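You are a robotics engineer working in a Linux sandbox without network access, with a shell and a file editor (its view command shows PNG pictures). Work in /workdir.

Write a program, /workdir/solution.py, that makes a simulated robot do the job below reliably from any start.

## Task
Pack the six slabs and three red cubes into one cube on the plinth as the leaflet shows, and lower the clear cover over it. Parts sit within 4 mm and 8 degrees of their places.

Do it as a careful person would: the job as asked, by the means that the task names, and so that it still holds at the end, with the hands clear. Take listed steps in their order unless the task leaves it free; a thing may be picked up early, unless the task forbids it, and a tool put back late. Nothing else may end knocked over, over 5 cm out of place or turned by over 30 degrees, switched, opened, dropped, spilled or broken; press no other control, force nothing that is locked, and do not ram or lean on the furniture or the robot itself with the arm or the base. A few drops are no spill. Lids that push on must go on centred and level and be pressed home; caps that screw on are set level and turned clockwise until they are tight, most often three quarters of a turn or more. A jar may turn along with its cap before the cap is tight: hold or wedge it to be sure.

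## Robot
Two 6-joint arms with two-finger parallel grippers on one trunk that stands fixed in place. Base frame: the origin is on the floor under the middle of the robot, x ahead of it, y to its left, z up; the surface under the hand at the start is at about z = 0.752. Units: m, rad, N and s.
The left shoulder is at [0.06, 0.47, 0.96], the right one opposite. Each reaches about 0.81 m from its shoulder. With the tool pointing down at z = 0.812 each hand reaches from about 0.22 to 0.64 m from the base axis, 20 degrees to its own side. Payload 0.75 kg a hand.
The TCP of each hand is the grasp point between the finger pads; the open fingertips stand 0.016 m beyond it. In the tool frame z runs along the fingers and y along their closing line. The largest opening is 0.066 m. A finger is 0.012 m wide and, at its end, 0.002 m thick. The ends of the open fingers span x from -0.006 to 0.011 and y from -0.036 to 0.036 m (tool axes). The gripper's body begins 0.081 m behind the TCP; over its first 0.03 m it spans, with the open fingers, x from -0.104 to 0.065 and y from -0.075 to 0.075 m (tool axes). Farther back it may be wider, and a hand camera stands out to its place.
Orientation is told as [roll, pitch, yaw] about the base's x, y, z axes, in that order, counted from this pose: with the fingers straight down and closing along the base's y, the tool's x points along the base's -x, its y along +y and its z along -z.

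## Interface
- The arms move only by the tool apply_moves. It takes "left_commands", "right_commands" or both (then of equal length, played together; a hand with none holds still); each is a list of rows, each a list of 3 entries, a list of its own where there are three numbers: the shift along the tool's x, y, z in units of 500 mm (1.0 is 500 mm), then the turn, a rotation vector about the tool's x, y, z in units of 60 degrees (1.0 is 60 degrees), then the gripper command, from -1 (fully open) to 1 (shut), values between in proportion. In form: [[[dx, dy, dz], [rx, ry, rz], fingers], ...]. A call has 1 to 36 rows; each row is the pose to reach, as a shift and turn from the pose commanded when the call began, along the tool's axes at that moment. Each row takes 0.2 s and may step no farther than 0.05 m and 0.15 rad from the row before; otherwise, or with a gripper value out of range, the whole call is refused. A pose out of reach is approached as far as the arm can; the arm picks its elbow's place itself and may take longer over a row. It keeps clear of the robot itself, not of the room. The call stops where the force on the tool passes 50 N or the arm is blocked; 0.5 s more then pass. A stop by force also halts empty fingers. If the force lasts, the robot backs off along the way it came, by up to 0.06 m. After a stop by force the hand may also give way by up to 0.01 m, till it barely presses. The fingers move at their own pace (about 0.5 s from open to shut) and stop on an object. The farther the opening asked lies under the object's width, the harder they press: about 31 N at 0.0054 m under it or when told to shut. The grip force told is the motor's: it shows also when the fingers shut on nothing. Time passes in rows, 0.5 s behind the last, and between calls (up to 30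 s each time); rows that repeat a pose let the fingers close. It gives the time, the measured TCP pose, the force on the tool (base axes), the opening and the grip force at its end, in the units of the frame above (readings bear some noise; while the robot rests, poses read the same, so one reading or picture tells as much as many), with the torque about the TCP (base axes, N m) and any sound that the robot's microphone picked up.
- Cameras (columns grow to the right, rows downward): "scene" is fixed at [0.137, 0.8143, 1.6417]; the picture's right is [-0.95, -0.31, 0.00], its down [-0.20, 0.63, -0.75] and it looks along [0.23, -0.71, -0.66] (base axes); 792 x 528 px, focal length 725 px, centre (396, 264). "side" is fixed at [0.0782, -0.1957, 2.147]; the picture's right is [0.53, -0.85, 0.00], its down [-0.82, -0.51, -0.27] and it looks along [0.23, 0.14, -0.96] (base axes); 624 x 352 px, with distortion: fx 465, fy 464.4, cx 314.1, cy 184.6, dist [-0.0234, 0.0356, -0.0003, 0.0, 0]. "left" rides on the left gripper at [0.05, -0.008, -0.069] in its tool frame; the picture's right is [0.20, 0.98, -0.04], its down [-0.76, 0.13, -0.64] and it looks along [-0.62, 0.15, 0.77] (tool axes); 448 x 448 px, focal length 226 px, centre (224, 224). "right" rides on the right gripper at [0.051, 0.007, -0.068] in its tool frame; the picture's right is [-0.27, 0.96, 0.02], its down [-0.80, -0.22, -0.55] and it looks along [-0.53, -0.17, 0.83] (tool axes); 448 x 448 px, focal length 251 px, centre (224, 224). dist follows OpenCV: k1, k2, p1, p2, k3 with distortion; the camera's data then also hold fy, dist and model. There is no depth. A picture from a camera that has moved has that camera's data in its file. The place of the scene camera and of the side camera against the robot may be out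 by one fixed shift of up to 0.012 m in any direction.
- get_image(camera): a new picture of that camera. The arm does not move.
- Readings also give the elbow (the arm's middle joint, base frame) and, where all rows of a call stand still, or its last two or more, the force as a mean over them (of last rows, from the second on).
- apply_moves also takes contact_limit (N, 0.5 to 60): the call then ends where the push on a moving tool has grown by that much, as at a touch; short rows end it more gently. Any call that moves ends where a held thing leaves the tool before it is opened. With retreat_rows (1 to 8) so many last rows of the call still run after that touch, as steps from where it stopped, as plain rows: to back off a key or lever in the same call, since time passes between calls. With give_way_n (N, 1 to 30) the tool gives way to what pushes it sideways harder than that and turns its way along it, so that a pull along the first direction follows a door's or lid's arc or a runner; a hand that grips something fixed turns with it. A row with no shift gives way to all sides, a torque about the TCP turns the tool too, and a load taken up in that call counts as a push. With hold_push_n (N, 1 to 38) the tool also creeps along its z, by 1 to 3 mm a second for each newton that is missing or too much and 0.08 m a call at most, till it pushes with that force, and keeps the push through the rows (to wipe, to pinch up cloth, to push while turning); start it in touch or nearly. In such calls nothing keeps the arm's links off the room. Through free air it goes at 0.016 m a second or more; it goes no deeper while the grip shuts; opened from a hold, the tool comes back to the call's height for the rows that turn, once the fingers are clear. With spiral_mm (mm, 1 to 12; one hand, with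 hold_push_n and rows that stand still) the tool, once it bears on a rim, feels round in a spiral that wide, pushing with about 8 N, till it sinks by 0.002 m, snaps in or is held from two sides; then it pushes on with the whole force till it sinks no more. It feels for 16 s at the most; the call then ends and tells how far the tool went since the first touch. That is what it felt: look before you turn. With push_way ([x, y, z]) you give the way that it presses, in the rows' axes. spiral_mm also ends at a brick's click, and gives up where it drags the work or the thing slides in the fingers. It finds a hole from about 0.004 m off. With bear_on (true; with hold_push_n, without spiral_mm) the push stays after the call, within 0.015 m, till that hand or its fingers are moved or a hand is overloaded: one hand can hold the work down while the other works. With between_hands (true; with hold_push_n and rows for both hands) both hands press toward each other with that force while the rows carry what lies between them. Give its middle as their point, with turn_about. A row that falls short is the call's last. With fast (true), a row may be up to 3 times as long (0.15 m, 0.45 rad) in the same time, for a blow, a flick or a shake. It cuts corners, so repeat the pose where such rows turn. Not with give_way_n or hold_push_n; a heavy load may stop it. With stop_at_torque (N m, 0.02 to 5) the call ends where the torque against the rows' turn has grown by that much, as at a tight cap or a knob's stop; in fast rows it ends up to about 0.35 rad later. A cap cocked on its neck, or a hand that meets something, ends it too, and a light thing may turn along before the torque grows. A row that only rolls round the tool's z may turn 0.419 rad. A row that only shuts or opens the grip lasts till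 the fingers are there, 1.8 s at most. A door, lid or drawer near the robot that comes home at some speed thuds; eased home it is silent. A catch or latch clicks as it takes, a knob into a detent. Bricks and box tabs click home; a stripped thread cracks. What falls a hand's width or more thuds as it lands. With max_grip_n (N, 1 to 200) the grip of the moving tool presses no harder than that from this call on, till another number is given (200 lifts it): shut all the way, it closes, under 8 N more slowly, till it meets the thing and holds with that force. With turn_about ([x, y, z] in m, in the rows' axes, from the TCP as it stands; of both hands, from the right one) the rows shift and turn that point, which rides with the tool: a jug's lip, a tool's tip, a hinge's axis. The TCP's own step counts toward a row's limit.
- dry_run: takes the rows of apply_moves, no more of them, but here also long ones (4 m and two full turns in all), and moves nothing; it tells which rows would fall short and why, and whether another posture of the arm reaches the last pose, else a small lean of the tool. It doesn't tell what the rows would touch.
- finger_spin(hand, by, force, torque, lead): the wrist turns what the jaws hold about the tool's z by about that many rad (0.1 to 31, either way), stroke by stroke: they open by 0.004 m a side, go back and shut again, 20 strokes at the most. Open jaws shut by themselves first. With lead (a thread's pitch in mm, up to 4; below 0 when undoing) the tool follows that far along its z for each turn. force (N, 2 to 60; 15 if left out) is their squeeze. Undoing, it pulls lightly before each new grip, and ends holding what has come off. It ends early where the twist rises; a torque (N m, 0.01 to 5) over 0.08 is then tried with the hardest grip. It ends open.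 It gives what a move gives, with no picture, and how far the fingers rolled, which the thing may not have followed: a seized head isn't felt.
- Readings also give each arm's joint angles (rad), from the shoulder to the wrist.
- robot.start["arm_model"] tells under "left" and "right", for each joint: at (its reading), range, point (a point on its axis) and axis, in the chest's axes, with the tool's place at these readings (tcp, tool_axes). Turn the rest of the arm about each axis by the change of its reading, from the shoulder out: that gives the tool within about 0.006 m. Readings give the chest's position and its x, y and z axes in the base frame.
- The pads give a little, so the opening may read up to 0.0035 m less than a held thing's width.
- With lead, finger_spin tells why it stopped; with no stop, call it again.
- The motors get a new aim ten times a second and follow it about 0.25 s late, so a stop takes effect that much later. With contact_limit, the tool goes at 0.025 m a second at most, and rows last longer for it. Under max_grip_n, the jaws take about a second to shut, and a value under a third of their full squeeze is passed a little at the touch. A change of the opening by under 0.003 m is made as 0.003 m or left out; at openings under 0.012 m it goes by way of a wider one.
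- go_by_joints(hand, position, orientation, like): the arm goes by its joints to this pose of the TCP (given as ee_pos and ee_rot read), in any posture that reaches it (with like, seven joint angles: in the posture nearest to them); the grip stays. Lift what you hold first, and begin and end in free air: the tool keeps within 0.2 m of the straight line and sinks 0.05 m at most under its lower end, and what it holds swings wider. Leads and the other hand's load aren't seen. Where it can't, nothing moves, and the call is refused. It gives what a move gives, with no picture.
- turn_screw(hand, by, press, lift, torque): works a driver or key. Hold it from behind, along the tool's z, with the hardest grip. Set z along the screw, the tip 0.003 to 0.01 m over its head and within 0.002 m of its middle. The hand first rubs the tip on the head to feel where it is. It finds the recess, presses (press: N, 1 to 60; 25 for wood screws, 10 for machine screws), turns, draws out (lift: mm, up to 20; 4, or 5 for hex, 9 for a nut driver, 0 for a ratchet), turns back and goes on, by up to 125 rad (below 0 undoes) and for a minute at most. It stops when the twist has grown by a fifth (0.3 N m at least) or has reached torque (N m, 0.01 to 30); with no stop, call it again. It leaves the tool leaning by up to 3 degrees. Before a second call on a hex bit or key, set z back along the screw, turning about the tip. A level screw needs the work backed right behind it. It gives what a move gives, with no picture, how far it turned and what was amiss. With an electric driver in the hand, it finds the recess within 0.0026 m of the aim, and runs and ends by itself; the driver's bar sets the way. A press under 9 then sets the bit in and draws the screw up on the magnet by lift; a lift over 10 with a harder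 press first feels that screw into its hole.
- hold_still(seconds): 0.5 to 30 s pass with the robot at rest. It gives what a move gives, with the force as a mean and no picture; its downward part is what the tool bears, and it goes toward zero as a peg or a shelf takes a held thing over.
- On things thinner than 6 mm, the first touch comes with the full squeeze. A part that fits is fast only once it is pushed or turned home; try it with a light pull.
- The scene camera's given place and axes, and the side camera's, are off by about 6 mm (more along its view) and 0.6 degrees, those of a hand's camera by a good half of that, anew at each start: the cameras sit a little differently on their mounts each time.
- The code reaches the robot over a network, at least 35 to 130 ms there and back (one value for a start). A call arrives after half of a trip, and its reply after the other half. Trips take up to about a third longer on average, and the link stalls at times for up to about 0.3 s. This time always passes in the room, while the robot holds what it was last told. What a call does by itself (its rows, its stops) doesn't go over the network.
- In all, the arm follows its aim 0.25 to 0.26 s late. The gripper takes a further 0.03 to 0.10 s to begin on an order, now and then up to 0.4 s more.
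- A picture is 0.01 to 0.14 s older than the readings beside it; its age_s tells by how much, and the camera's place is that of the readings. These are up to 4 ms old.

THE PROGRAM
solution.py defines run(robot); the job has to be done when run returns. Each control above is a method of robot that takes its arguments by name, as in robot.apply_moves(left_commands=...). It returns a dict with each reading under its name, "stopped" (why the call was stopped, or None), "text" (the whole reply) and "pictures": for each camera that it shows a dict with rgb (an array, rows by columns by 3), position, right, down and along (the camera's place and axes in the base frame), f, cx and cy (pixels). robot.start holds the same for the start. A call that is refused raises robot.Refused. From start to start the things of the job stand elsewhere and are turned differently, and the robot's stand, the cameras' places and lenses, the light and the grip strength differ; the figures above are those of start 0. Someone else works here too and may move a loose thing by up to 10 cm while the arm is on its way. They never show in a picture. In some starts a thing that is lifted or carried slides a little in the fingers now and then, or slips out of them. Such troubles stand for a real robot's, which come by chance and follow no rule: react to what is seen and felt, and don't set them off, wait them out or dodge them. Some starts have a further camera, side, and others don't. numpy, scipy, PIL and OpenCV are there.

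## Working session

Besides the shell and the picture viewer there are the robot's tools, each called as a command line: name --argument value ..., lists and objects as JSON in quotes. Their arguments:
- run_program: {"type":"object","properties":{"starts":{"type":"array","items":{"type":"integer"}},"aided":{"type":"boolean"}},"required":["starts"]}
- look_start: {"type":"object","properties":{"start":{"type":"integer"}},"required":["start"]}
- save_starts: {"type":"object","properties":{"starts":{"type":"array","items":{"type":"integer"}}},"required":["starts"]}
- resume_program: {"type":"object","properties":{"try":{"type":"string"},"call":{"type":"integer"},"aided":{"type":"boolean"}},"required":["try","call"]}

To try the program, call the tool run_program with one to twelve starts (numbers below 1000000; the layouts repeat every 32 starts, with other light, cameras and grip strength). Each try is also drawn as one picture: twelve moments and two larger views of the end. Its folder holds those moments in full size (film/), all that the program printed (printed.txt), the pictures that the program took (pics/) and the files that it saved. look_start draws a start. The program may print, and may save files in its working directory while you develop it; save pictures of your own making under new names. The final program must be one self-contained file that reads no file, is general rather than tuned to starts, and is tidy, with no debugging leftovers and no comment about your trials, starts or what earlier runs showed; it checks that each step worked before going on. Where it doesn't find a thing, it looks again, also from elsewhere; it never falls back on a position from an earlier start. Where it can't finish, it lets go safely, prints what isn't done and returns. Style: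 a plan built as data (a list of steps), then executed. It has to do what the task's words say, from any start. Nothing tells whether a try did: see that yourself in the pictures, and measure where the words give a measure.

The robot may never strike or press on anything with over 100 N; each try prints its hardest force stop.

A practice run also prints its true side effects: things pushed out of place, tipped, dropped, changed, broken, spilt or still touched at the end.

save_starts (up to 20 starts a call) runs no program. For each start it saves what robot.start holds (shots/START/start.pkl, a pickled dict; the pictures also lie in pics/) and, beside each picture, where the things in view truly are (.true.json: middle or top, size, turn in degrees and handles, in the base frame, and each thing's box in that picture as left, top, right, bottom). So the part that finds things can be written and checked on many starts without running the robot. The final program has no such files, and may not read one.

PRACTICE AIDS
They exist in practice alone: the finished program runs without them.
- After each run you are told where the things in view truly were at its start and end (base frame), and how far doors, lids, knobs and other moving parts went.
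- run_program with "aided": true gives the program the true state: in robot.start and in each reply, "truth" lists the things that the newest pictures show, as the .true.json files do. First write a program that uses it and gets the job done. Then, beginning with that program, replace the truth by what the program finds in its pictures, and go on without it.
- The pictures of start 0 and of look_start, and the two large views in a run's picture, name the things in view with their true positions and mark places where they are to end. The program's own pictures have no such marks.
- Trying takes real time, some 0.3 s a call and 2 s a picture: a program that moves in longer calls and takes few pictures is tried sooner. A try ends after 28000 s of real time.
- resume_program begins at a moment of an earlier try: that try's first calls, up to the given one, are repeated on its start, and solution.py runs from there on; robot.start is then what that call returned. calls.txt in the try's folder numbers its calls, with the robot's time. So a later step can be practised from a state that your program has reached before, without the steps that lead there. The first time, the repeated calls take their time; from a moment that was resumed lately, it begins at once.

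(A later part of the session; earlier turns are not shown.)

```bash
cd /workdir && cat src/f_job.py
```

```text
# --------------------------------------------------------------------------------------- job

# A part's place is given by its lowest cell and its cells along x, y and z. It goes there by a
# "way" of offsets from that place, each with a tolerance (mm): down beside its neighbours, then
# over to them. The fingers reach "depth" down its sides.
Part = namedtuple("Part", "colour corner cells depth way")

LEAFLET = [
    Part("cream", (1, 0, 0), (2, 2, 1), 14, ((-3, 3, 8, 1.5), (-3, 3, 0, 3), (1, -1, 0, 3))),
    Part("red", (0, 0, 0), (1, 1, 1), 13, ((-6, 3, 9, 2), (1.5, 3, 7, 1.2), (1.5, 3, 0, 3), (0.5, -1, 0, 3))),
    Part("red", (1, 1, 1), (1, 1, 1), 14, ((-0.7, 0.7, 3, 3), (-0.7, 0.7, 1, 0.9))),
    Part("green", (1, 2, 0), (2, 1, 2), 16, ((-3, 7, 9, 2), (-3, -1.5, 7, 1.2), (-3, -1.5, 0, 3), (1, -0.5, 0, 3))),
    Part("blue", (0, 1, 0), (1, 2, 2), 16, ((-7, 6, 9, 2), (1.5, -1.5, 7, 1.4), (1.5, -1.5, 0, 3))),
    Part("cream", (0, 1, 2), (2, 2, 1), 14, ((0.5, -0.5, 3, 3), (0.5, -0.5, 1, 0.9))),
    Part("green", (0, 0, 1), (2, 1, 2), 16, ((0.5, -8, 18, 2), (0.5, -4, 3, 3), (0.5, -0.3, 1, 0.9))),
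    Part("blue", (2, 0, 1), (1, 2, 2), 16, ((8, -6, 18, 2), (4, -3, 3, 3), (0.4, -0.4, 1, 0.9))),
    Part("red", (2, 2, 2), (1, 1, 1), 7, ((4, 4, 13.5, 3), (0.5, 0.5, 13.5, 0.9))),
]
UPPER = [part for part in LEAFLET if part.corner[2] + part.cells[2] == 3]
CORE = LEAFLET[2]  # hidden and shut in by the others in the end
NEARLY = (11 * MM, 18 * DEG)  # a part no farther than this from its place can be pushed home

# The plinth's ways are planned in paces. The higher the cover is pushed, the fewer are made at a time.
PACE = 6 * MM
PACES_AT_HEIGHT = {12 * MM: 9, 24 * MM: 5, 38 * MM: 3}


class Job(Worker):
    def __init__(self, robot):
        super().__init__(robot)
        self.plinth, self.cover = self.scene.plinth, self.scene.cover
        self.origin, self.nudged = None, []
        self.calibrated = self.drawn = self.closed = self.centred = False

    def survey(self):
        if not self.calibrated:
            for arm in self.arms:
                arm.go_by_joints(arm.rest)
            for arm in self.arms:
                self.use(arm)
                self.calibrate()
                for x, y, distance, heading in ((0.46, 0.2, 0.34, 30), (0.54, 0.14, 0.27, -40), (0.53, 0.27, 0.27, 100),
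                                                (0.38, 0.27, 0.28, 20), (0.39, 0.12, 0.28, 10), (0.42, 0.01, 0.28, 40)):
                    self.look_at(np.array([x, y * arm.sign, self.floor()]), distance, heading * DEG)
            self.calibrated = True
        self.find_all()
        self.search("board")
        self.origin = self.plinth.place()

    def surveyed(self):
        return self.origin is not None

    def calibrate(self):
        """Finds how the hand's camera sits from where it sees the fingers, against the leaflet.

        A glint on a finger can mislead, so the fit that suits most of the pictures is kept.
        """
        arm, shots, results = self.arm, [], []
        for yaw, roll, opening in ((22, 0, 0.4), (12, 30, 0.55), (5, 0, 0.7), (12, -30, 0.85), (12, 0, 1)):
            ahead = rotation(-yaw * DEG * arm.sign * Z) @ rotation(-35 * DEG * Y) @ rotation(roll * DEG * Z)
            arm.move(pose((0.52, 0.1 * arm.sign - 0.04, self.floor() + 0.21), ahead @ FINGERS_DOWN))
            arm.set_opening(opening * WIDEST)
            shots.append((finger_shape(arm.opening), View(self.picture(), arm)))
        before = self.belief.state()
        for first, depth in itertools.product(range(len(shots)), (-2, -1, 0, 1, 2)):
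            arm.camera.correct(depth * arm.depthwise)
            merit = 0
            for arm.fingers.shape, view in shots[first:] + shots[:first]:
                state = self.belief.state()
                match, = self.scene.match(view, [arm.fingers])
                merit += match.found
                if match.found < 0.82:
                    self.belief.restore(state)
            results.append((merit, self.belief.state()))
            self.belief.restore(before)
        self.belief.restore(max(results, key=lambda result: result[0])[1])
        trace("calibrate", arm, results)

    def sliding_room(self, shifts):
        """For shifts of the plinth: how far it stays from other things, and a toll for coming too near."""
        rim = np.vstack([np.linspace(a, b, 12) for _, a, b in sides(self.plinth.half())]) - 6 * MM * Z
        rooms = self.scene.clearance(carry(self.plinth.place(), rim) + shifts[:, None], [self.plinth] + self.on_plinth())
        return rooms, 6 * (np.maximum(10 * MM - rooms, 0) / (5 * MM)) ** 2

    def slide_route(self, prices):
        """The plinth's best way, by two straight legs, to a place; "prices" rates the places."""
        place, shifts = self.plinth.place(), grid(np.arange(-45, 46), np.arange(-25, 26), (0,)) * PACE
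        rooms, tolls = self.sliding_room(shifts)
        ends = prices(place[:3, 3] + shifts) + (np.maximum(0.02 - rooms, 0) / 0.01) ** 2
        routes = []
        for index in np.argsort(ends + 5 * norm(shifts, axis=1))[:40]:
            bends = np.vstack([shifts[index], shifts[::3]])
            ways = np.concatenate([np.linspace(0 * bends, bends, 15), np.linspace(bends, shifts[index], 15)])
            cells = np.int32(np.round(ways / PACE))
            legs = np.repeat([norm(bends, axis=1), norm(bends - shifts[index], axis=1)], 15, 0) / 15
            costs = 5 * (legs * (1 + tolls[(cells + (45, 25, 0)) @ (51, 1, 0)])).sum(0) + ends[index]
            costs[0] -= 0.05
            routes.append((costs.min(), [bends[costs.argmin()], shifts[index]]))
        return [moved(place, shift) for shift in min(routes, key=lambda route: route[0])[1]]

    def on_plinth(self):
        inward = inverse(self.plinth.place())
        return [body for body in self.scene.known() if body.kind not in FLAT and body is not self.held
                and (abs(inward @ body.place())[:2, 3] < self.plinth.half()[:2] + 8 * MM).all()]

    def draw_plinth(self):
        """Slides the plinth, held by its rim, to where both hands can work on it upright."""
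        def prices(spots):
            reach = np.max([norm((spots - arm.shoulder)[:, :2], axis=1) + 0.015 * arm.sign for arm in self.arms], 0)
            return (np.maximum(reach - 0.545, 0) / 0.015) ** 2 + (np.maximum(0.345 - spots[:, 0], 0) / 0.018) ** 2

        self.inspect(self.plinth)
        self.find_all()
        for body in self.on_plinth():
            self.set_aside(body)
        route = self.slide_route(prices)
        trace("route", route)
        stops = [inverse(self.table.place()) @ moved(start, share * (end - start)[:3, 3])
                 for start, end in zip([self.plinth.place()] + route, route) for share in (0.33, 0.67, 1)]
        seats = [(stop, 60 * norm(stop - stops[-1])) for stop in stops]
        grip = self.choose([self.plinth], lambda _: seats, self.table, RIM_HEIGHT)
        if not grip:
            return self.make_room([self.plinth])
        self.take(grip)
        way = [*itertools.takewhile(lambda stop: stop is not grip.seat, stops), grip.seat]
        self.arm.move(*(self.table.place() @ stop @ inverse(self.plinth.value) for stop in way), step=8 * MM)
        self.plinth.loosen(4 * LOOSE)
        self.let_go(self.table)
        self.plinth.pin([2, 3, 4], twist(self.plinth.value, grip.seat)[2:5], [0.3 * MM, 0.1 * DEG, 0.1 * DEG])
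        self.drawn = self.inspect(self.plinth) and norm(twist(self.plinth.place(), route[-1])[:2]) < 15 * MM

    def plinth_drawn(self):
        return self.drawn

    def make_room(self, bodies):
        """Sets aside the loose thing that is nearest to one of these bodies."""
        def distance(other):
            return min(norm((other.place() - body.place())[:2, 3]) - body.half()[0] - other.half()[0]
                       for body in bodies)

        loose = [body for body in self.scene.known() if body.kind not in FLAT and body not in bodies + self.on_plinth()]
        if not any(self.set_aside(body) for body in sorted(loose, key=distance) if distance(body) < 0.05):
            raise Setback(f"there is no way to take the {bodies[0].kind} thing")

    def seat(self, part):
        """The pose of a part's place, in the plinth's frame."""
        middle = (np.array(part.corner) + np.array(part.cells) / 2 - (1.5, 1.5, 0)) * CELL
        middle[2] += PLINTH_HEIGHT / 2 - RIM_HEIGHT
        return pose(middle * self.scene.size.value, rotation(90 * DEG * Z * (part.cells[0] < part.cells[1])))

    def misfit(self, body, seat):
        """The shift and turn from a seat on the plinth to a body, in the plinth's axes."""
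        place, form = inverse(self.plinth.place()) @ body.place(), FORMS[body.kind][0]
        return min((twist(seat @ pose(axes=turn), place) for turn in fitting_turns(body, form)), key=norm)

    def occupant(self, part, shift=3.5 * MM, turn=6.5 * DEG):
        """The body that is in a part's place, within these limits, or None."""
        for body in self.on_plinth():
            if body.kind == part.colour and body.missed < 2:
                miss = self.misfit(body, self.seat(part))
                if norm(miss[:3]) < shift and norm(miss[3:]) < turn:
                    return body
        return None

    def packed(self, part):
        """Once the cube is whole, a part that stands out a little is left to be squared up."""
        return (self.closed or bool(self.occupant(part))
                or all(self.occupant(other, 6 * MM, 9 * DEG) for other in LEAFLET))

    def lay_flat(self, body, seat):
        """Takes in that a body lies level, at the height of a seat."""
        body.pin([2, 3, 4], -self.misfit(body, seat)[2:5], [0.4 * MM, 0.3 * DEG, 0.3 * DEG])
        body.freedom = LEVEL

    def audit(self, body):
        """Looks anew at all that is on the plinth, and notes which parts lie flat or are wedged."""
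        for other in self.on_plinth():
            other.attach(self.plinth)
            other.loosen(other.wander(0.7))
        self.plinth.loosen(self.plinth.wander(1))
        self.inspect(body, 3, carry(self.plinth.place(), (0.02 + 0.004 * len(self.on_plinth())) * Z))
        occupants = {part: self.occupant(part, *NEARLY) for part in LEAFLET}
        for part, other in occupants.items():
            if other and other.freedom is LOOSE:
                miss = self.misfit(other, self.seat(part))
                if part.corner[2] or abs(miss[2]) < 1.8 * MM and norm(miss[3:5]) * other.half()[0] < 1.2 * MM:
                    self.lay_flat(other, self.seat(part))
        lowest = {part: other for part, other in occupants.items()
                  if other and other.freedom is not LOOSE and part.corner[2] == 0}
        full = sum(part.cells[0] * part.cells[1] for part in lowest if self.packed(part)) == 9
        for part, other in lowest.items():
            if full and other.freedom is LEVEL:
                other.loosen(other.wander(0.5))
                other.pin([0, 1, 5], -self.misfit(other, self.seat(part))[[0, 1, 5]], [0.5 * MM, 0.5 * MM, 0.5 * DEG])
            other.freedom = WEDGED if full else LEVEL
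        if all(occupants.values()):
            occupants[CORE].reset(self.seat(CORE), WEDGED)
        trace("audit", self)

    def nudge(self, part, axis):
        """Pushes a part along one of the plinth's axes into its place; tells if there was a way to."""
        body = self.occupant(part, *NEARLY)
        miss = self.misfit(body, self.seat(part))
        self.nudged.append((part, axis))
        shift = np.eye(3)[axis] * (np.copysign(0.2 * MM, miss[axis]) - miss[axis])
        if not self.shove(body, self.plinth.place() @ moved(body.value, shift, -miss[3:]), 15 * MM, body):
            return False
        self.audit(body)
        return True

    def pack(self, part):
        """Puts a part in its place, or does the next thing that this needs."""
        def seats(body):
            return [(self.seat(part) @ pose(axes=turn), 0)
                    for turn in fitting_turns(body, FORMS[part.colour][0]) if turn[2, 2] == 1]

        self.find_all()
        earlier = [self.occupant(other) for other in LEAFLET[:LEAFLET.index(part)]]
        if not all(earlier) or self.packed(part):
            return
        near = self.occupant(part, *NEARLY)
        if near and near.freedom is LEVEL:
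            axis = abs(self.misfit(near, self.seat(part))[:2]).argmax()
            if any(self.nudge(*push) for push in self.bulges() + [(part, axis)]):
                return
        strays = sorted(set(self.on_plinth()) - set(earlier), key=lambda body: -body.place()[2, 3])
        spare = strays or [body for body in self.scene.known(part.colour) if body not in earlier]
        grip = None
        if len(strays) < 2 and spare[0].kind == part.colour:
            grip = self.choose(spare, seats, self.plinth, part.depth * MM, (part.way[-1][2] + 2) * MM)
        if not grip:
            return any(self.set_aside(body) for body in spare) or self.make_room(spare)
        self.take(grip)
        tops = [(inverse(self.plinth.place()) @ body.place())[2, 3] + body.half()[2] for body in earlier]
        foot = self.seat(part)[2, 3] - grip.body.half()[2]
        clear = max(max(tops + [0]) - foot, 8 * MM) / MM + 7
        if not self.place(grip.seat, self.plinth, [(*part.way[0][:2], clear, 1.5), *part.way]):
            raise Setback("the part caught on something")
        if part.corner[2] == 0:
            self.arm.sink(2.5 * MM)
        self.let_go(self.plinth)
        grip.body.correct(np.r_[-part.way[-1][2] * MM * Z, 0, 0, 0])
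        self.audit(grip.body)

    def bulges(self):
        """The upper parts that stand out of the cube, the worst first, each with the axis."""
        found = {}
        for part, axis in itertools.product(UPPER, (0, 1)):
            if body := self.occupant(part, *NEARLY):
                corners = carry(inverse(self.plinth.place()) @ body.place(), body.corners())
                allowed = (1.9 + 0.3 * self.nudged.count((part, axis)) ** 3) * MM
                found[part, axis] = abs(corners[:, axis]).max() - 1.5 * CELL * self.scene.size.value[0] - allowed
        return [push for push in sorted(found, key=found.get, reverse=True) if found[push] > 0]

    def square_up(self):
        self.nudge(*self.bulges()[0])

    def squared(self):
        return self.closed or not self.bulges()

    def cover_seat(self):
        return pose((PLINTH_HEIGHT + COVER_HEIGHT) / 2 * Z * self.scene.size.value)

    def lower_cover(self):
        self.closed = False
        self.find_all()
        if not all(map(self.packed, LEAFLET)):
            return
        parts = {part: self.occupant(part, *NEARLY) for part in LEAFLET}
        corners = np.vstack([carry(body.value, body.corners()) for body in parts.values()])
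        middle = (corners.min(0) + corners.max(0)) / 2
        seats = [(self.cover_seat() @ pose(axes=turn), 0) for turn in fitting_turns(self.cover, self.cover.shape)]
        grip = self.choose([self.cover], lambda _: seats, self.plinth, 14 * MM)
        if not grip:
            return self.set_aside(self.cover) or self.make_room([self.cover])
        self.take(grip)
        top = (3 * CELL - RIM_HEIGHT) * self.scene.size.value[2] / MM
        entry = [(*middle[:2] / MM, top + rise, tolerance)
                 for rise, tolerance in ((21, 2), (8, 3), (4, 0.9), (0, 0.99), (-4, 0.99))]
        way = entry + [(*middle[:2] / MM / 2, top - 22, 1.5), (0, 0, 15, 1.5), (0, 0, 0.5, 1.6)]
        if not any(self.place(grip.seat, self.plinth, way) for _ in range(2)):
            raise Setback("the cover caught on something")
        self.arm.sink(2.5 * MM)
        self.let_go(self.plinth)
        self.sighted.clear()
        self.audit(self.cover)
        for part in UPPER:
            parts[part].missed += 2 * (parts[part] not in self.sighted)
        self.closed = self.cover_sits(5 * MM) and all(map(self.packed, LEAFLET))
        self.centred = self.cover_sits(1.8 * MM)
        if self.closed:
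            self.lay_flat(self.cover, self.cover_seat())

    def cover_sits(self, shift):
        miss = self.misfit(self.cover, self.cover_seat())
        return not self.cover.missed and norm(miss[:2]) < shift and abs(miss[2]) < 3 * MM and norm(miss[3:]) < 5 * DEG

    def covered(self):
        return self.closed and self.cover_sits(7 * MM)

    def stretches(self):
        """Pushes square to the plinth's sides that shorten its way back, the best first: shift and height."""
        place, cells = self.plinth.place(), np.arange(-45, 46)
        shifts = grid(cells, cells, (0,)) @ place[:3, :3].T * PACE
        tolls = self.sliding_room(shifts)[1].reshape(91, 91)
        left = norm(shifts - (self.origin - place)[:3, 3], axis=1).reshape(91, 91) / PACE
        left += np.maximum(left - 4, 0) ** 4
        for _ in range(90):
            left = np.minimum(left, 1 + cv2.erode(left + tolls, cv2.getStructuringElement(cv2.MORPH_CROSS, (3, 3))))
        options = []
        for (ahead, _, _), (height, most) in itertools.product(sides(0), PACES_AT_HEIGHT.items()):
            way = tuple(np.int32(45 + np.outer(ahead[:2], np.arange(most) + 1)))
            gains = left[45, 45] - left[way] - tolls[way].cumsum() - height / 0.05
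            options += [(gain, place[:3, :3] @ ahead * paces * PACE, height) for paces, gain in enumerate(gains, 1)]
        return [option[1:] for option in sorted(options, key=lambda option: -option[0]) if option[0] > 0]

    def return_plinth(self):
        """Pushes the plinth one stretch of the way back. Pushed at its foot, the cover holds the parts flush."""
        self.search("plinth")
        turn = np.clip(twist(self.plinth.place(), self.origin)[5], -5 * DEG, 5 * DEG)
        self.centred, give = False, 7 * MM
        for shift, height in self.stretches():
            goal = moved(resting(self.cover), shift + give * unit(shift), turn * Z)
            if self.shove(self.cover, goal, height, self.plinth):
                self.cover.loosen(self.cover.wander(2))
                return self.audit(self.cover)
        raise Setback("there is no room to push the plinth")

    def plinth_returned(self):
        if not self.surveyed():
            return False
        miss = twist(self.plinth.place(), self.origin)
        return norm(miss[:2]) < 0.038 and abs(miss[5]) < 28 * DEG

    def centre_cover(self):
        miss = self.misfit(self.cover, self.cover_seat())
        seat = moved(self.cover.value, -miss[:3], -miss[3:])
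        grip = self.choose([self.cover], lambda _: [(seat, 0)], self.plinth, 14 * MM)
        if not grip:
            raise Setback("the cover's knob is out of reach")
        self.take(grip)
        self.look()
        self.scene.fit_held([self.view], self.cover)
        self.steer(lambda: self.plinth.place() @ seat @ inverse(self.cover.value), self.cover.value[:3, 3], 1 * MM)
        self.let_go(self.plinth)
        self.audit(self.cover)
        self.centred = self.cover_sits(2.3 * MM)

    def cover_centred(self):
        return self.centred

    def recover(self):
        """After a setback: frees the hand and sees what became of the work."""
        if self.held:
            self.free_hand()
        if self.drawn and self.search("plinth") and self.on_plinth():
            self.audit(self.plinth)

    def withdraw(self):
        if self.held:
            self.free_hand()
        self.use(None)


# A step is given up after so many "tries". If it is "vital", the job then ends.
Step = namedtuple("Step", "name action done details tries vital", defaults=((), 7, True))

PLAN = [
    Step("find the things of the job", Job.survey, Job.surveyed, tries=3),
    Step("draw the plinth into reach", Job.draw_plinth, Job.plinth_drawn, vital=False),
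    *(Step(f"pack the {part.colour} part at cell {part.corner}", Job.pack, Job.packed, (part,)) for part in LEAFLET),
    Step("square up the cube", Job.square_up, Job.squared, tries=16, vital=False),
    Step("lower the cover over the cube", Job.lower_cover, Job.covered),
    Step("push the plinth back to where it stood", Job.return_plinth, Job.plinth_returned, tries=9, vital=False),
    Step("centre the cover", Job.centre_cover, Job.cover_centred, tries=3, vital=False),
]


def run(robot):
    """Always works at the first step that is not done, so that what came undone is mended."""
    job, tries, upset = Job(robot), {step: step.tries for step in PLAN}, False

    def undone():
        return [step for step in PLAN if not step.done(job, *step.details)]

    while (step := next((step for step in undone() if tries[step] or step.vital), None)) and tries[step]:
        tries[step] -= 1
        trace("step", job, step)
        try:
            if upset:
                job.recover()
            upset = False
            if not step.done(job, *step.details):
                step.action(job, *step.details)
        except (Setback, robot.Refused) as setback:
            print(f"Setback in '{step.name}': {setback}")
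            upset = True
    left = [step.name for step in undone()]
    try:
        job.withdraw()
    except (Setback, robot.Refused):
        left.append("take the hands clear")
    print("Not done: " + "; ".join(left) if left else "The cube is packed and covered.")
```

```bash
cd /workdir && cat src/e_worker.py
```

```text
# ---------------------------------------------------------------------------------- handling

# "hold" is the tool's pose in the body's frame, "seat" the body's pose where it is to go.
Grip = namedtuple("Grip", "arm body hold width opening seat")
CUBE_TURNS = Rotation.create_group("O").as_matrix().round()
LEANS = np.array([0, 10, -10, 18, -18, 25, -25, 32, -32, 38, -38, 45, -45]) * DEG


def resting(body):
    """A body's pose, set level if it nearly is."""
    place = body.place()
    tilt = np.cross(place[:3, 2], Z)
    return moved(place, turn=tilt) if norm(tilt) < 5 * DEG else place


def holds(body, depth):
    """Ways to take a body from above: the tool's pose in its frame, the width taken, a price."""
    half, scale = body.half(), body.size.value[0]
    for yaw in np.arange(0, 360, 15 if body.kind == "cover" else 90) * DEG:
        along, across, _ = rotation(yaw * Z).T
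        if body.kind == "cover":
            spots, width = [body.shape.solids[0].sum(0) * Z * scale], 2 * KNOB_RADIUS * scale
        elif body.kind == "plinth":
            width = (PLINTH_HALF - RECESS_HALF) * scale
            spots = [half * Z + sign * across * (half[0] - width / 2) for sign in (-1, 1)]
        else:
            spots, width = [half * Z], 2 * abs(across) @ half
        offsets = {"cover": (0,), "plinth": (0, -18, 18)}.get(body.kind, (0, -4, 4))
        for spot, offset, lean in itertools.product(spots, offsets, LEANS):
            axes = rotation(yaw * Z) @ rotation(lean * Y) @ FINGERS_DOWN
            rise = PAD_HALF * (np.cos(lean) + abs(np.sin(lean))) - depth
            pad = axes @ (PAD_MIDDLE, 0, FINGERTIP - PAD_HALF)
            yield pose(spot + offset * MM * along + rise * Z - pad, axes), width, 0.15 * bool(offset)


def pushes(body, ahead, height):
    """Ways to push a body along one of its axes: the tool's pose in its frame and a price.

    The fingers lean away so that their tips touch. Only a low body may be met at its upper edge.
    """
    half = body.half()
    for side, lean in itertools.product((-1, 1), np.arange(-15, 45, 5) * DEG):
        overhang = np.tan(np.arctan(FLARE[side]) - lean)
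        if overhang < -0.04 or height > half[2]:
            gap = max(0, overhang) * (2 * half[2] - height)
            spot = (height - half[2]) * Z - ahead * (abs(ahead) @ half + gap)
            axes = rotation(heading_of(ahead) * Z) @ rotation(-lean * Y) @ FINGERS_DOWN * (-side, -side, 1)
            tip = axes @ (PAD_MIDDLE + side * PAD_HALF, 0, FINGERTIP)
            yield pose(spot - tip, axes), 4 * max(0, overhang + 0.09)


class Worker:
    """Looks at things, takes them and sets them down."""

    def __init__(self, robot):
        self.robot, self.belief = robot, Belief()
        self.arms = [Arm(robot, self.belief, side) for side in ("left", "right")]
        self.scene = Scene(self.belief)
        self.table = self.scene.table
        self.arm = self.view = self.held = self.width = None
        self.failed, self.seen, self.sighted = [], {}, set()

    def floor(self):
        return self.table.place()[2, 3]

    def picture(self):
        return self.robot.get_image(camera=self.arm.side)["pictures"][self.arm.side]

    def look(self, sought=None):
        """Takes a picture with the working hand and returns the bodies seen in it."""
        self.scene.sought = sought
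        picture = self.picture()
        self.arm.follow(camera_pose(picture) @ inverse(self.arm.bracket))
        trace("picture", self, picture)
        self.view = View(picture, self.arm)
        self.seen = self.scene.track(self.view)
        self.sighted.update(self.seen)
        trace("looked", self, picture)
        return self.seen

    def use(self, arm):
        """Changes the working hand; the other one waits at its side."""
        if self.arm not in (None, arm):
            self.travel(self.arm.rest)
        self.arm = arm
        if arm:
            arm.settle()

    def travel(self, goal):
        """Goes up, across at a height that clears everything, and down to a pose."""
        arm, start = self.arm, self.arm.tool.place()
        hull = arm.hull(arm.opening)
        if self.held:
            hull = np.vstack([hull, carry(self.held.value, grid(*[np.linspace(-1, 1, 5)] * 3) * self.held.half())])
        ends = [(end, carry(end, hull)[:, 2].min()) for end in (start, goal)]
        for height in self.floor() + np.arange(65, 200, 10) * MM:
            up, over = (arm.drawn_in(moved(end, max(0, height - bottom) * Z)) for end, bottom in ends)
            way = [arm.linkage.forward(angles + arm.linkage.value)[0]
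                   for angles in arm.line(over, arm.solve(up), 15 * MM)]
            if self.scene.clearance(np.vstack([carry(tool, hull) for tool in way]), [self.held]) > 14 * MM:
                break
        arm.move(up, over, goal)

    def look_at(self, point, distance, heading, sought=None):
        """Looks at a point from above, over the fingers. "heading" counts from the arm's own direction."""
        arm = self.arm
        outward = unit((point - arm.shoulder) * (X + Y))
        for farther, lean in itertools.product((0, 0.03, 0.07), np.arange(0, 55, 6) * DEG):
            sight = carry(arm.bracket, unit(np.array([0, -0.5, 1])) * (distance + farther))
            axes = (rotation(np.cross(outward, Z) * lean)
                    @ rotation((np.arctan2(outward[1], outward[0]) + heading * arm.sign) * Z) @ FINGERS_DOWN)
            goal = pose(point - axes @ sight, axes)
            if arm.reaches(goal) and self.scene.clearance(carry(goal, arm.hull(WIDEST))) > 12 * MM:
                self.travel(goal)
                if arm.grip > -1:
                    arm.set_opening(WIDEST)
                return self.look(sought)
        return []

    def nearer_arm(self, point):
        return min(self.arms, key=lambda arm: norm(point - arm.shoulder) - 0.12 * (arm is self.arm))

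    def inspect(self, body, times=2, middle=None):
        """Looks at a body, or at a point near it, from several sides; tells if it was seen so often."""
        distance = 0.145 + norm(body.half()) if middle is None else 0.19
        middle = body.place()[:3, 3] if middle is None else middle
        self.use(self.nearer_arm(middle))
        turned = heading_of(-self.arm.tool.place()[:3, 0]) - heading_of(middle - self.arm.shoulder)
        heading = np.clip((turned * self.arm.sign + np.pi) % (2 * np.pi) - np.pi, -2.4, 2.4)
        for turn in np.array([0, 70, 140, 210]) * DEG:
            times -= body in self.look_at(middle, distance, heading - np.copysign(turn, heading))
            if not times or body.missed > 2:
                break
        return not times

    def search(self, kind):
        """Looks round till all things of a kind were seen from several sides; tells if they were."""
        bodies = [body for body in self.scene.bodies if body.kind == kind]
        outlooks = [(spot, heading) for heading in (40, -50, 120)
                    for spot in grid((0.3, 0.43, 0.55), np.linspace(-0.34, 0.34, 5), (self.floor(),))]
        for count in range(60):
            for body in bodies:
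                if body.known and (body.missed or len(body.seen_from) < 3):
                    self.inspect(body)
                    body.known, body.missed = body.missed < 2 and len(body.seen_from) >= 2, 0
            lost = [body.place()[:3, 3] for body in bodies if not body.known]
            if not lost:
                return True
            last = np.r_[np.clip(lost[0][:2], (0.27, -0.4), (0.58, 0.4)), self.floor()]
            outlooks.sort(key=lambda outlook: norm(outlook[0] - last) + 0.2 * (outlook[1] == 120))
            spot, heading = outlooks.pop(0) if count % 4 > 1 else (last, (20 + 70 * count + 130) % 260 - 130)
            self.use(self.nearer_arm(spot))
            self.look_at(spot, 0.26, heading * DEG, kind)
        return False

    def find_all(self):
        for kind in KIT:
            if kind != "board" and not self.search(kind):
                raise Setback(f"a {kind} thing is not to be found")

    def choose(self, bodies, seats, parent, depth, drop=0):
        """The best grip that takes one of the bodies to one of its seats in a parent frame, or None."""
        options, floor = [], self.floor()
        for arm, body in itertools.product(self.arms, bodies):
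            start = resting(body)
            ends = [(seat, price, parent.place() @ moved(seat, drop * Z)) for seat, price in seats(body)]
            for hold, width, cost in holds(body, depth):
                tool = start @ hold
                if arm.stretch(tool) < 0.98:
                    cost += 15 * max(0, arm.stretch(tool) - 0.94) + 3 * (1 + tool[2, 2]) + self.reluctance(arm, tool)
                    for seat, price, place in ends:
                        end = place @ hold
                        if end[2, 2] < -0.6 and arm.stretch(end) < 0.96:
                            price += cost + 6 * (1 + end[2, 2]) + 25 * max(0, arm.stretch(end) - 0.92)
                            options.append((price, Grip(arm, body, hold, width, None, seat), tool, end))
        least, best = np.inf, None
        for cost, grip, tool, end in sorted(options, key=lambda option: option[0]):
            if cost > least:
                break
            last_room = self.room(grip.arm, end, grip.width + 6 * MM, [grip.body])
            if last_room < 0.5 * MM:
                continue
            overlap = max(0, 1 * MM - self.room(grip.arm, end, grip.width - 8 * MM, [grip.body]))
            cost += 3 * MM / min(last_room, 4 * MM) - 3 / 4 + overlap / (3 * MM)
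            for gap, price in ((7 * MM, 0), (4.5 * MM, 1)):
                room = self.room(grip.arm, tool, grip.width + 2 * gap, [grip.body], (0, 0.015, 0.03, 0.06))
                price += cost + 4 * MM / np.clip(room, 1e-6, 6 * MM) - 4 / 6
                if room > 0.8 * MM and price < least and grip.arm.reaches(tool) and grip.arm.reaches(end):
                    least, best = price, grip._replace(opening=grip.width + 2 * gap)
                    trace("best", self, best, tool, end, price)
        trace("grip", best)
        return best

    def reluctance(self, arm, tool):
        """The price for changing hands, and for having failed lately at about this pose."""
        failures = sum(norm(twist(tool, other) * (60, 60, 60, 3, 3, 3)) < 1 for other in self.failed)
        return 0.3 * (arm is not self.arm) + 2 * failures

    def room(self, arm, tool, opening, ignored, backs=(0,)):
        """How far a hand at a pose, or drawn back from it, stays from the table and from other bodies."""
        hull = np.vstack([carry(tool, arm.hull(opening)) - back * tool[:3, 2] for back in backs])
        return min(self.scene.clearance(hull, ignored), hull[:, 2].min() - self.floor() - 2 * MM)

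    def steer(self, goal, point, tolerance, work=()):
        """Looks and trims till a point of the tool is at its place or is held up; returns what is left to go.

        Of the bodies given as the work, one at least has to be seen meanwhile.
        """
        held_up = aside = 0
        for tries_left in range(5, -1, -1):
            if not any(self.look().keys() & work or not work for _ in range(3)):
                raise Setback("the work is not where it was")
            here = carry(self.arm.tool.place(), point)
            miss = carry(goal(), point) - here
            trace("steer", miss, twist(self.arm.tool.place(), goal())[3:])
            before, aside = aside, norm(miss[:2])
            if aside > 15 * MM:
                raise Setback("the work has moved")
            there = np.hypot(aside, 0.6 * min(miss[2] + 0.5 * MM, 0)) < tolerance and -3.2 * MM < miss[2] < Arm.SAG
            held_up = held_up + 1 if miss[2] < -3.2 * MM or aside > max(2.2 * MM, 0.8 * before) else 0
            if there or miss[2] < -8 * MM or held_up == 3 or not tries_left:
                return miss
            if aside > 8.5 * MM:
                self.arm.move(goal(), step=6 * MM)
            else:
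                self.arm.trim(here, miss)

    def take(self, grip):
        """Comes down on a body, watching it, and shuts the fingers on it."""
        arm, body, tip = grip.arm, grip.body, FINGERTIP * Z
        planned = resting(body) @ grip.hold

        def goal(back):
            tool = resting(body) @ grip.hold
            if body.missed or norm(twist(planned, tool) * (1, 1, 1, 0.05, 0.05, 0.05)) > 15 * MM:
                raise Setback(f"the {body.kind} thing is no longer where it was")
            return tool @ pose(-back * Z)

        self.use(arm)
        self.failed.append(planned)
        self.travel(goal(60 * MM))
        self.look()
        arm.set_opening(grip.opening)
        arm.move(goal(24 * MM), step=12 * MM)
        self.steer(lambda: goal(24 * MM), tip, 2 * MM, [body])
        arm.move(goal(0), step=8 * MM)
        miss = self.steer(lambda: goal(0), tip, 2 * MM)
        if miss[2] < -5 * MM:
            raise Setback("the fingers landed on something")
        body.freedom = body.full_freedom
        if miss[2] < -1 * MM or body.kind in FLAT:
            arm.sink(-miss[2] + 3 * MM * (body.kind in FLAT))
        arm.set_opening(0)
        trace("gripped", grip, arm.opening)
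        if not -6 * MM < arm.opening - grip.width < 3 * MM:
            arm.set_opening(grip.opening)
            raise Setback("the fingers did not get it square")
        self.held, self.width, self.failed = body, arm.opening, []
        body.attach(arm.tool)
        body.loosen(GRASP)

    def check_hold(self, first, second):
        """Carries the held body to two poses of the tool in free air, and sees how it sits in the fingers."""
        self.travel(first)
        self.look()
        view = self.view
        self.arm.move(second)
        self.look()
        if self.scene.fit_held([view, self.view], self.held) < 0.5:
            raise Setback(f"the {self.held.kind} thing sits askew in the fingers")

    def let_go(self, parent, gap=4 * MM):
        """Opens the fingers a little and draws them out."""
        arm, body = self.arm, self.held
        body.attach(parent)
        self.held = None
        arm.set_opening(arm.opening + 3.5 * MM)
        arm.set_opening(self.width + 2 * gap + 2 * MM)
        body.loosen(body.wander(1))
        arm.move(moved(arm.tool.place(), 30 * MM * Z), step=8 * MM)

    def place(self, seat, parent, way):
        """Leads the held body to a seat by offsets from it, each with a tolerance (mm).

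        Fine stretches are made by trimming alone. Tells if it got there without catching on anything.
        """
        arm, body = self.arm, self.held
        work = [] if parent is self.table else [parent] + self.scene.riders(parent)

        def goal(offset):
            return parent.place() @ moved(seat, np.array(offset) * MM) @ inverse(body.value)

        self.check_hold(*(goal(way[0][:3] + rise * Z) for rise in (28, 12)))
        for *offset, tolerance in way:
            foot = carry(body.value, -(abs(seat[2, :3]) @ body.half()) * seat[2, :3])
            if tolerance >= 1:
                arm.move(goal(offset), step=7 * MM)
            for other in work:
                other.loosen(other.wander(1 if other is parent and other in self.seen else 0.3))
            if self.steer(lambda: goal(offset), foot, tolerance * MM, work)[2] < -3.5 * MM:
                return False
        return True

    def free_seats(self, body, form):
        """Poses on free spots of the table in which a body stands as this shape does, with prices."""
        spots = grid((0.25, 0.28, 0.31, 0.34), np.r_[-0.3:-0.11:0.03, 0.12:0.31:0.03], (0,))
        rooms = self.scene.clearance(carry(self.table.place(), spots)[:, None] + np.outer((0.005, 0.04), Z), [body])
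        prices = (0.08 / np.clip(rooms - norm(form.half[:2]), 1e-3, 0.08)) ** 2 + abs(spots[:, 1]) - 3 * spots[:, 0]
        best = [np.where(spots[:, 1] * sign > 0, prices, np.inf).argmin() for sign in (-1, 1)]
        return [(pose(spots[index] + form.half * body.size.value * Z, rotation(yaw * Z) @ turn), prices[index])
                for index in best for yaw in np.array([0, 45, 90, 135]) * DEG for turn in fitting_turns(body, form)]

    def set_down(self, seat):
        self.place(seat, self.table, [(0, 0, 14, 5), (0, 0, 0, 5)])
        self.arm.sink(3 * MM)
        self.let_go(self.table)

    def set_aside(self, body):
        """Puts a body, the usual way up, on a free spot of the table; tells if there was a way to."""
        form = FORMS[body.kind][0]
        seats = self.free_seats(body, form)
        grip = self.choose([body], lambda _: seats, self.table, 13 * MM)
        if grip:
            self.take(grip)
            self.set_down(grip.seat)
            body.upright(form)
            self.inspect(body)
        return bool(grip)

    def free_hand(self):
        """Sets down what the hand still holds, or notes that it has lost it."""
        def price(option):
            tool = self.table.place() @ option[0] @ inverse(body.value)
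            return option[1] + 100 * (not arm.reaches(tool) or self.room(arm, tool, self.width, [body]) < 0)

        arm, body = self.arm, self.held
        arm.set_opening(0)
        body.seen_from = []
        if arm.opening < self.width - 4 * MM:
            body.attach(self.table)
            self.held = None
        elif carry(body.place(), body.corners())[:, 2].min() < self.floor() + 8 * MM:
            self.let_go(self.table)
        else:
            self.set_down(min(self.free_seats(body, body.shape), key=price)[0])

    def shove(self, body, goal, height, load):
        """Pushes a body to a pose with both fingertips, so high up on a side; tells if there was a way to.

        The load is what slides: the body itself or the one that bears it.
        """
        start = pose(body.place()[:3, 3], goal[:3, :3])
        shift, riders, options = (goal - start)[:3, 3] * (X + Y), self.scene.riders(load), []
        ahead = np.round(unit(shift) @ goal[:3, :3])
        opening = min(2 * abs(np.cross(ahead, Z)) @ body.half() - 14 * MM, 48 * MM)
        for arm, (hold, cost) in itertools.product(self.arms, pushes(body, ahead, height)):
            behind = moved(hold, -10 * MM * ahead)
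            ready, touch, end, back = start @ behind, start @ hold, goal @ hold, goal @ behind
            if arm.reaches(ready) and arm.reaches(end):
                room = min(self.room(arm, ready, opening, []), self.room(arm, touch, opening, [body] + riders),
                           self.room(arm, end, opening, [load] + riders),
                           self.scene.clearance(carry(touch, arm.bulk())) - 7 * MM)
                if room > 2.5 * MM:
                    cost += 0.01 / min(room, 0.01) + end[2, 2] + self.reluctance(arm, ready)
                    options.append((cost, arm, ready, end, back))
        if not options:
            return False
        arm, ready, end, back = min(options, key=lambda option: option[0])[1:]
        trace("shove", arm.side, body.kind, shift * 1e3, twist(body.place(), goal)[5] / DEG, height, ready[:3, 2] * 100)
        self.use(arm)
        self.travel(moved(ready, 60 * MM * Z))
        arm.set_opening(opening)
        arm.move(ready, step=10 * MM)
        if norm(self.steer(lambda: ready, FINGERTIP * Z, 2 * MM)) > 5 * MM:
            self.failed.append(ready)
            raise Setback("the hand did not get behind it")
        try:
            arm.move(end, step=2.5 * MM)
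        finally:
            pushed = max(0, norm(shift) - (end - arm.tool.place())[:3, 3] @ unit(shift))
            load.correct(np.r_[pushed * unit(shift) @ load.ground()[:3, :3], 0, 0, 0])
            load.loosen(load.wander(1 + pushed / 0.02))
        arm.move(back, step=8 * MM)
        arm.move(moved(back, 30 * MM * Z), step=8 * MM)
        return True


def fitting_turns(body, form):
    """The quarter turns after which a body fills the same box as an upright one of this shape."""
    turns = [turn for turn in CUBE_TURNS if np.allclose(abs(turn) @ body.shape.half, form.half, atol=MM)]
    return [turn for turn in turns if turn[2, 2] == 1] or turns
```

```bash
cd /workdir && cat src/d_arm.py && cat src/b_belief.py
```

```text
# -------------------------------------------------------------------------------------- arms

class Arm(Hand):
    """Moves a hand to true poses, allowing for the friction and the sag of its joints."""

    # How far each joint rests from its command after turning backward and forward (rad); for the
    # shoulder, per metre that the wrist stands out.
    LAG = np.array([(1.5, 90, 15, 3.3, 3.5, 3.5), (-2, 11, -1, -2.1, -4.5, -3.2)]) * 1e-3
    SAG = 3.5 * MM  # so far the hand may hang below its aim

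    def __init__(self, robot, belief, side):
        super().__init__(belief, robot.start, side)
        self.robot, self.sign = robot, 1 if side == "left" else -1
        self.command, self.forward = self.linkage.angles, np.ones(6, int)
        self.grip, self.rest = -1.0, pose((0.3, 0.43 * self.sign, TABLE_GUESS + 0.24), FINGERS_DOWN)
        self.shoulder, elbow, wrist = self.linkage.points[[1, 2, 4]]
        self.length = norm(elbow - self.shoulder) + norm(wrist - elbow)
        self.wrist = carry(inverse(self.linkage.tcp), wrist)

    def stretch(self, goal):
        """How much of the arm's length a pose takes."""
        return norm(carry(goal, self.wrist) - self.shoulder) / self.length

    def drawn_in(self, goal):
        """The pose, shifted level toward the shoulder if that is needed to reach it."""
        arm = carry(goal, self.wrist) - self.shoulder
        allowed = np.sqrt((0.99 * self.length) ** 2 - arm[2] ** 2)
        return moved(goal, arm * (X + Y) * min(0, allowed / norm(arm[:2]) - 1))

    def solve(self, goal, near=None):
        """The joint readings at which the tool truly has this pose, or None."""
        linkage = self.linkage
        if near is None:
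            near = linkage.zero.copy()
            a, b = (carry(tool, self.wrist) - self.shoulder for tool in (linkage.tcp, goal))
            near[0] += (np.arctan2(b[1], b[0]) - np.arctan2(a[1], a[0])) * linkage.axes[0, 2]
            rest = inverse(linkage.forward(near)[0]) @ goal
            roll = np.arctan2(rest[1, 0] - rest[0, 1], rest[0, 0] + rest[1, 1])
            near[5] = (near[5] + roll * (linkage.axes[5] @ linkage.tcp[:3, 2]) + np.pi) % (2 * np.pi) - np.pi
        angles = linkage.backward(goal @ inverse(self.tool.value), near + linkage.value)
        return None if angles is None else angles - linkage.value

    def reaches(self, goal):
        """Whether a pose is well inside the arm's range, with the wrist well bent."""
        angles = self.solve(goal) if self.stretch(goal) < 0.98 else None
        low, high = self.linkage.limits.T + np.outer((1, -1), (0.2, 0.05, 0.2, 0.2, 0.2, 0.2))
        return angles is not None and angles[4] > 0.6 and all((low < angles) & (angles < high))

    def bulk(self):
        """Points on the gripper's body and the camera, in the tool's frame."""
        body = grid(np.linspace(-104, 65, 12), np.linspace(-75, 75, 11), (-81,)) * MM
        return np.vstack([body, carry(self.bracket, grid((-20, 0, 20), (-20, 0, 20), (-20, 2)) * MM)])

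    def hull(self, opening):
        """Points on the whole hand, in the tool's frame."""
        depths = np.r_[0:24:3, 24:96:8] * MM
        return np.vstack([finger_points(opening, -1, depths), finger_points(opening, 1, depths), self.bulk()])

    def take(self, reading):
        self.opening = reading[self.side + "_grip_width"]
        self.follow(self.told(reading), np.array(reading[self.side + "_joint angles"])[Linkage.JOINTS])
        return reading["stopped"]

    def go_by_joints(self, told, **options):
        """Goes to a pose as the readings tell it. After this the command is known exactly."""
        rolls = Rotation.from_matrix(told[:3, :3] @ FINGERS_DOWN).as_euler("xyz")
        self.take(self.robot.go_by_joints(hand=self.side, position=told[:3, 3].tolist(),
                                          orientation=rolls.tolist(), **options))
        self.command = self.linkage.backward(told, self.linkage.angles)

    def settle(self):
        """Commands the present pose anew: a stop, or a row that falls short, shifts the robot's own command."""
        command = self.linkage.angles - self.LAG[self.forward, range(6)] * self.loads(self.linkage.angles)
        self.go_by_joints(self.linkage.forward(command)[0], like=np.insert(command, 2, 0).tolist())

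    def loads(self, angles):
        arm = carry(self.linkage.forward(angles)[0], self.wrist) - self.shoulder
        return np.array([1, norm(arm[:2]), 1, 1, 1, 1])

    def send(self, commands):
        """Plays joint commands, one to a row."""
        for first in range(0, len(commands), 21):
            part, back = commands[first:first + 21], inverse(self.linkage.forward(self.command)[0])
            steps = [twist(np.eye(4), back @ self.linkage.forward(angles)[0]) for angles in part]
            rows = [[(step[:3] / 0.5).tolist(), (step[3:] / (60 * DEG)).tolist(), self.grip] for step in steps]
            stopped = self.take(self.robot.apply_moves(**{self.side + "_commands": rows}))
            self.command = part[-1]
            trace("sent", self)
            if stopped:
                trace("stopped", stopped)
                self.settle()
                raise Setback(stopped)

    def run(self, path):
        """Leads the joints along a path. Where one turns back, its friction is taken up first."""
        commands, last = [self.command], self.linkage.angles
        for angles in path:
            forward = np.where(abs(angles - last) > 3e-4, angles > last, self.forward)
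            lags = self.LAG[forward, range(6)] * self.loads(angles)
            for aim in [last - lags] * any(forward[1:3] != self.forward[1:3]) + [angles - lags]:
                step = twist(*(self.linkage.forward(end)[0] for end in (commands[-1], aim)))
                rows = int(max(norm(step[:3]) / 0.045, norm(step[3:]) / 0.14, *abs(aim - commands[-1]) / 0.3)) + 1
                commands += list(np.linspace(commands[-1], aim, rows + 1)[1:])
            self.forward, last = forward, angles
        trace("aim", self, "run", last)
        self.send(commands[1:])

    def trim(self, point, shift):
        """Shifts a point of the tool a little, by the joints that slip most evenly."""
        screws = self.linkage.forward(self.linkage.angles)[1]
        slopes, ease = screws[:3] + np.cross(screws[3:].T, point).T, np.array([0.7, 0, 0, 0.5, 1, 0])
        turns = np.eye(6)[1] * (shift[2] + 0.5 * MM) / slopes[2, 1] * (not -1.2 * MM < shift[2] < self.SAG)
        turns += ease * (np.linalg.pinv(slopes[:2] * ease) @ (shift - slopes @ turns)[:2])
        forward = np.where(abs(turns) > 8e-4, turns > 0, self.forward)
        play = (self.LAG[self.forward, range(6)] - self.LAG[forward, range(6)]) * self.loads(self.linkage.angles)
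        self.forward = forward
        trace("aim", self, "trim", self.linkage.angles + turns)
        self.send([self.command + 0.8 * (turns + play)])

    def sink(self, depth):
        """Lets the shoulder down, so that the hand comes to bear lightly on what is under it."""
        turn = np.eye(6)[1] * depth / self.loads(self.linkage.angles)[1]
        self.send([self.command + turn / 2, self.command + turn])

    def line(self, goal, start, step):
        """Joint angles along the straight way from a posture to a pose."""
        end = self.solve(goal)
        if end is None or end[4] < 0.35:
            raise Setback(f"the {self.side} arm does not reach there")
        a, b = (self.linkage.forward(angles)[0] for angles in (start, end))
        turn = max(norm(twist(a, b)[3:]), abs(end[5] - start[5]) - abs(end[0] - start[0]))
        path = []
        for share in np.linspace(0, 1, int(max(norm(b[:3, 3] - a[:3, 3]) / step, turn / 0.12)) + 2)[1:]:
            near = start + share * (end - start)
            between = pose(a[:3, 3] + share * (b - a)[:3, 3], self.linkage.forward(near)[0][:3, :3])
            angles = self.linkage.backward(between, near) if self.stretch(between) < 0.99 else None
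            path.append(near if angles is None else angles)
        return path

    def move(self, *goals, step=25 * MM):
        """Goes straight from pose to pose."""
        path = [self.linkage.angles]
        for goal in goals:
            path += self.line(self.drawn_in(goal), path[-1], step)
        self.run(path[1:])

    def set_opening(self, opening):
        self.grip = float(np.clip(1 - 2 * opening / WIDEST, -1, 1))
        self.send([self.command] * 2)


# ------------------------------------------------------------------------------------ belief

def spread(across, up, tilt, turn):
    """The covariance of a pose, from deviations in mm and degrees."""
    return np.diag([across * MM, across * MM, up * MM, tilt * DEG, tilt * DEG, turn * DEG]) ** 2


# How a thing may move: in any way, flat on what bears it, or hardly at all.
LOOSE, LEVEL, WEDGED = spread(1, 0.7, 1, 1.5), spread(1, 0.02, 0.02, 0.8), spread(0.1, 0.02, 0.02, 0.1)


def screw_map(frame):
    """Takes a shift and turn in a frame's axes to a twist about the base's origin."""
    axes = frame[:3, :3]
    return np.block([[axes, np.cross(frame[:3, 3], axes.T).T], [0 * axes, axes]])


class Belief:
    """A Kalman filter over the errors of all uncertain values and frames."""

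    def __init__(self):
        self.items, self.cov = [], np.zeros((0, 0))

    def add(self, item, cov):
        start = len(self.cov)
        self.items.append(item)
        self.cov = block_diag(self.cov, cov)
        return slice(start, len(self.cov))

    def state(self):
        return [item.value for item in self.items], self.cov.copy()

    def restore(self, state):
        self.cov = state[1].copy()
        for item, value in zip(self.items, state[0]):
            item.value = value

    def correct(self, change):
        for item in self.items:
            item.correct(change[item.span])

    def solve(self, rows, misses, weights):
        """The change that these measurements ask for, and the covariance after them."""
        weighted = rows.T * weights
        cov = np.linalg.solve(np.eye(len(self.cov)) + self.cov @ (weighted @ rows), self.cov)
        return cov @ (weighted @ misses), (cov + cov.T) / 2


class Value:
    def __init__(self, belief, value, cov):
        self.belief, self.value = belief, value
        self.span = belief.add(self, cov)

    def correct(self, change):
        self.value = self.value + change

    def rows(self):
        return np.eye(len(self.belief.cov))[self.span]

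    def cov(self):
        return self.belief.cov[self.span, self.span]

    def widened(self, cov):
        """A covariance of this value as one of the whole state."""
        return self.rows().T @ cov @ self.rows()

    def loosen(self, cov):
        self.belief.cov += self.widened(cov)

    def reset(self, value, cov, memory=0.0):
        """Begins anew at this value; "memory" is the share of the old error that stays."""
        self.value = value
        self.belief.cov[self.span] *= memory
        self.belief.cov[:, self.span] *= memory
        self.loosen(cov)

    def pin(self, indices, misses, deviations):
        """Takes in that some entries are known to be off by these amounts."""
        change, self.belief.cov = self.belief.solve(
            self.rows()[indices], np.array(misses), np.array(deviations) ** -2.0)
        self.belief.correct(change)


class Frame(Value):
    """An uncertain pose within a parent frame."""

    def __init__(self, belief, parent, value, cov):
        super().__init__(belief, value, cov)
        self.parent = parent

    def correct(self, change):
        self.value = moved(self.value, change[:3], change[3:])

    def ground(self):
        return self.parent.place() if self.parent else np.eye(4)

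    def place(self):
        return self.ground() @ self.value

    def lever(self):
        return screw_map(self.ground() @ pose(self.value[:3, 3]))

    def motion(self):
        """How the frame moves with each entry of the filter's state."""
        return self.lever() @ self.rows() + (self.parent.motion() if self.parent else 0)

    def attach(self, parent):
        """From now on the frame moves with this parent."""
        relative = self.motion() - parent.motion()
        self.value, self.parent = inverse(parent.place()) @ self.place(), parent
        step = np.eye(len(self.belief.cov))
        step[self.span] = np.linalg.solve(self.lever(), relative)
        self.belief.cov = step @ self.belief.cov @ step.T


class Body(Frame):
    """A thing of the job. Its frame lies in its middle."""

    def __init__(self, kind, parent, form, size):
        super().__init__(parent.belief, parent, np.eye(4), np.zeros((6, 6)))
        self.kind, self.shape, self.size = kind, form, size
        self.known, self.seen_from, self.missed, self.hues = False, [], 0, {}
        self.freedom = self.full_freedom = LEVEL if kind in FLAT else LOOSE

    def half(self):
        return self.shape.half * self.size.value

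    def wander(self, amount):
        """The covariance of a move by about so many mm and degrees."""
        return amount ** 2 * self.freedom

    def upright(self, form):
        """Names the axes anew after the body was turned over into this shape."""
        turn = max(fitting_turns(self, form), key=lambda turn: self.place()[2, :3] @ turn[2])
        self.value, self.shape = self.value @ pose(axes=turn.T), form

    def corners(self):
        return grid((-1, 1), (-1, 1), (-1, 1)) * self.half()


class Linkage(Value):
    """An arm's six joints; the uncertain value is what their readings are off by."""

    JOINTS = [0, 1, 3, 4, 5, 6]

    def __init__(self, belief, start, side):
        super().__init__(belief, np.zeros(6), np.diag([0.6, 0.7, 1.0, 1.5, 2.0, 2.5]) ** 2 * DEG ** 2)
        model = start["arm_model"][side]
        chest = pose(start["chest position"], np.transpose(start["chest axes"]))
        self.zero, self.limits, points, axes = (
            np.array(model[name])[self.JOINTS] for name in ("at", "range", "point", "axis"))
        self.points, self.axes = carry(chest, points), unit(axes @ chest[:3, :3].T)
        self.tcp = chest @ pose(model["tcp"], Rotation.from_matrix(model["tool_axes"]).as_matrix().T)
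        self.angles = self.zero

    def forward(self, angles):
        """The tool's pose, and each joint's twist about the base's origin."""
        link, points, axes = np.eye(4), [], []
        for point, axis, turn in zip(self.points, self.axes, angles - self.zero):
            points.append(carry(link, point))
            axes.append(link[:3, :3] @ axis)
            turned = rotation(axis * turn)
            link = link @ pose(point - turned @ point, turned)
        return link @ self.tcp, np.c_[np.cross(points, axes), axes].T

    def backward(self, goal, angles):
        """The angles near the given ones that bring the tool to the goal, or None."""
        for _ in range(25):
            tool, screws = self.forward(angles)
            miss = twist(tool, goal)
            if norm(miss) < 1e-6:
                return angles
            step = np.linalg.solve(screws, screw_map(pose(tool[:3, 3])) @ miss)
            angles = angles + step * min(1, 0.5 / np.abs(step).max())
        return None

    def place(self):
        return self.forward(self.angles + self.value)[0]

    def motion(self):
        return self.forward(self.angles + self.value)[1] @ self.rows()


class Hand:
    """What is known of one hand: where its tool and its camera are and how wide it is open."""

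    SLACK = spread(1.2, 1.2, 0.5, 0.4)
    JITTER = spread(0.35, 0.35, 0.12, 0.12)

    def __init__(self, belief, start, side):
        self.side = side
        self.linkage = Linkage(belief, start, side)
        self.tool = Frame(belief, self.linkage, np.eye(4), self.SLACK)
        self.bracket = inverse(self.told(start)) @ camera_pose(start["pictures"][side])
        self.depthwise = np.r_[self.bracket[:3, 2] * 4.5 * MM, 0, 0, 0]
        self.camera = Frame(belief, self.tool, self.bracket,
                            spread(2.5, 2.5, 0.25, 0.25) + np.outer(self.depthwise, self.depthwise))
        self.opening = start[side + "_grip_width"]
        self.fingers = Body("fingers", self.tool, None, Value(belief, np.ones(3), np.zeros((3, 3))))

    def told(self, reading):
        """The tool's pose as a reading tells it."""
        axes = Rotation.from_euler("xyz", reading[self.side + "_ee_rot"]).as_matrix()
        return pose(reading[self.side + "_ee_pos"], axes @ FINGERS_DOWN)

    def follow(self, told, near=None):
        """Takes in a new told pose. The farther the arm went, the more its slack has changed."""
        angles = self.linkage.backward(told, self.linkage.angles if near is None else near)
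        travel = norm((angles - self.linkage.angles) * (5, 5, 4, 2, 2, 1.2))
        memory = np.exp(-travel)
        slack = memory * twist(np.eye(4), self.tool.value)
        self.tool.reset(moved(np.eye(4), slack[:3], slack[3:]),
                        (1 - memory ** 2) * self.SLACK + min(1, 0.1 + 30 * travel) * self.JITTER, memory)
        self.linkage.angles = angles


def camera_pose(picture):
    axes = np.transpose([picture["right"], picture["down"], picture["along"]])
    return pose(picture["position"], Rotation.from_matrix(axes).as_matrix())
```

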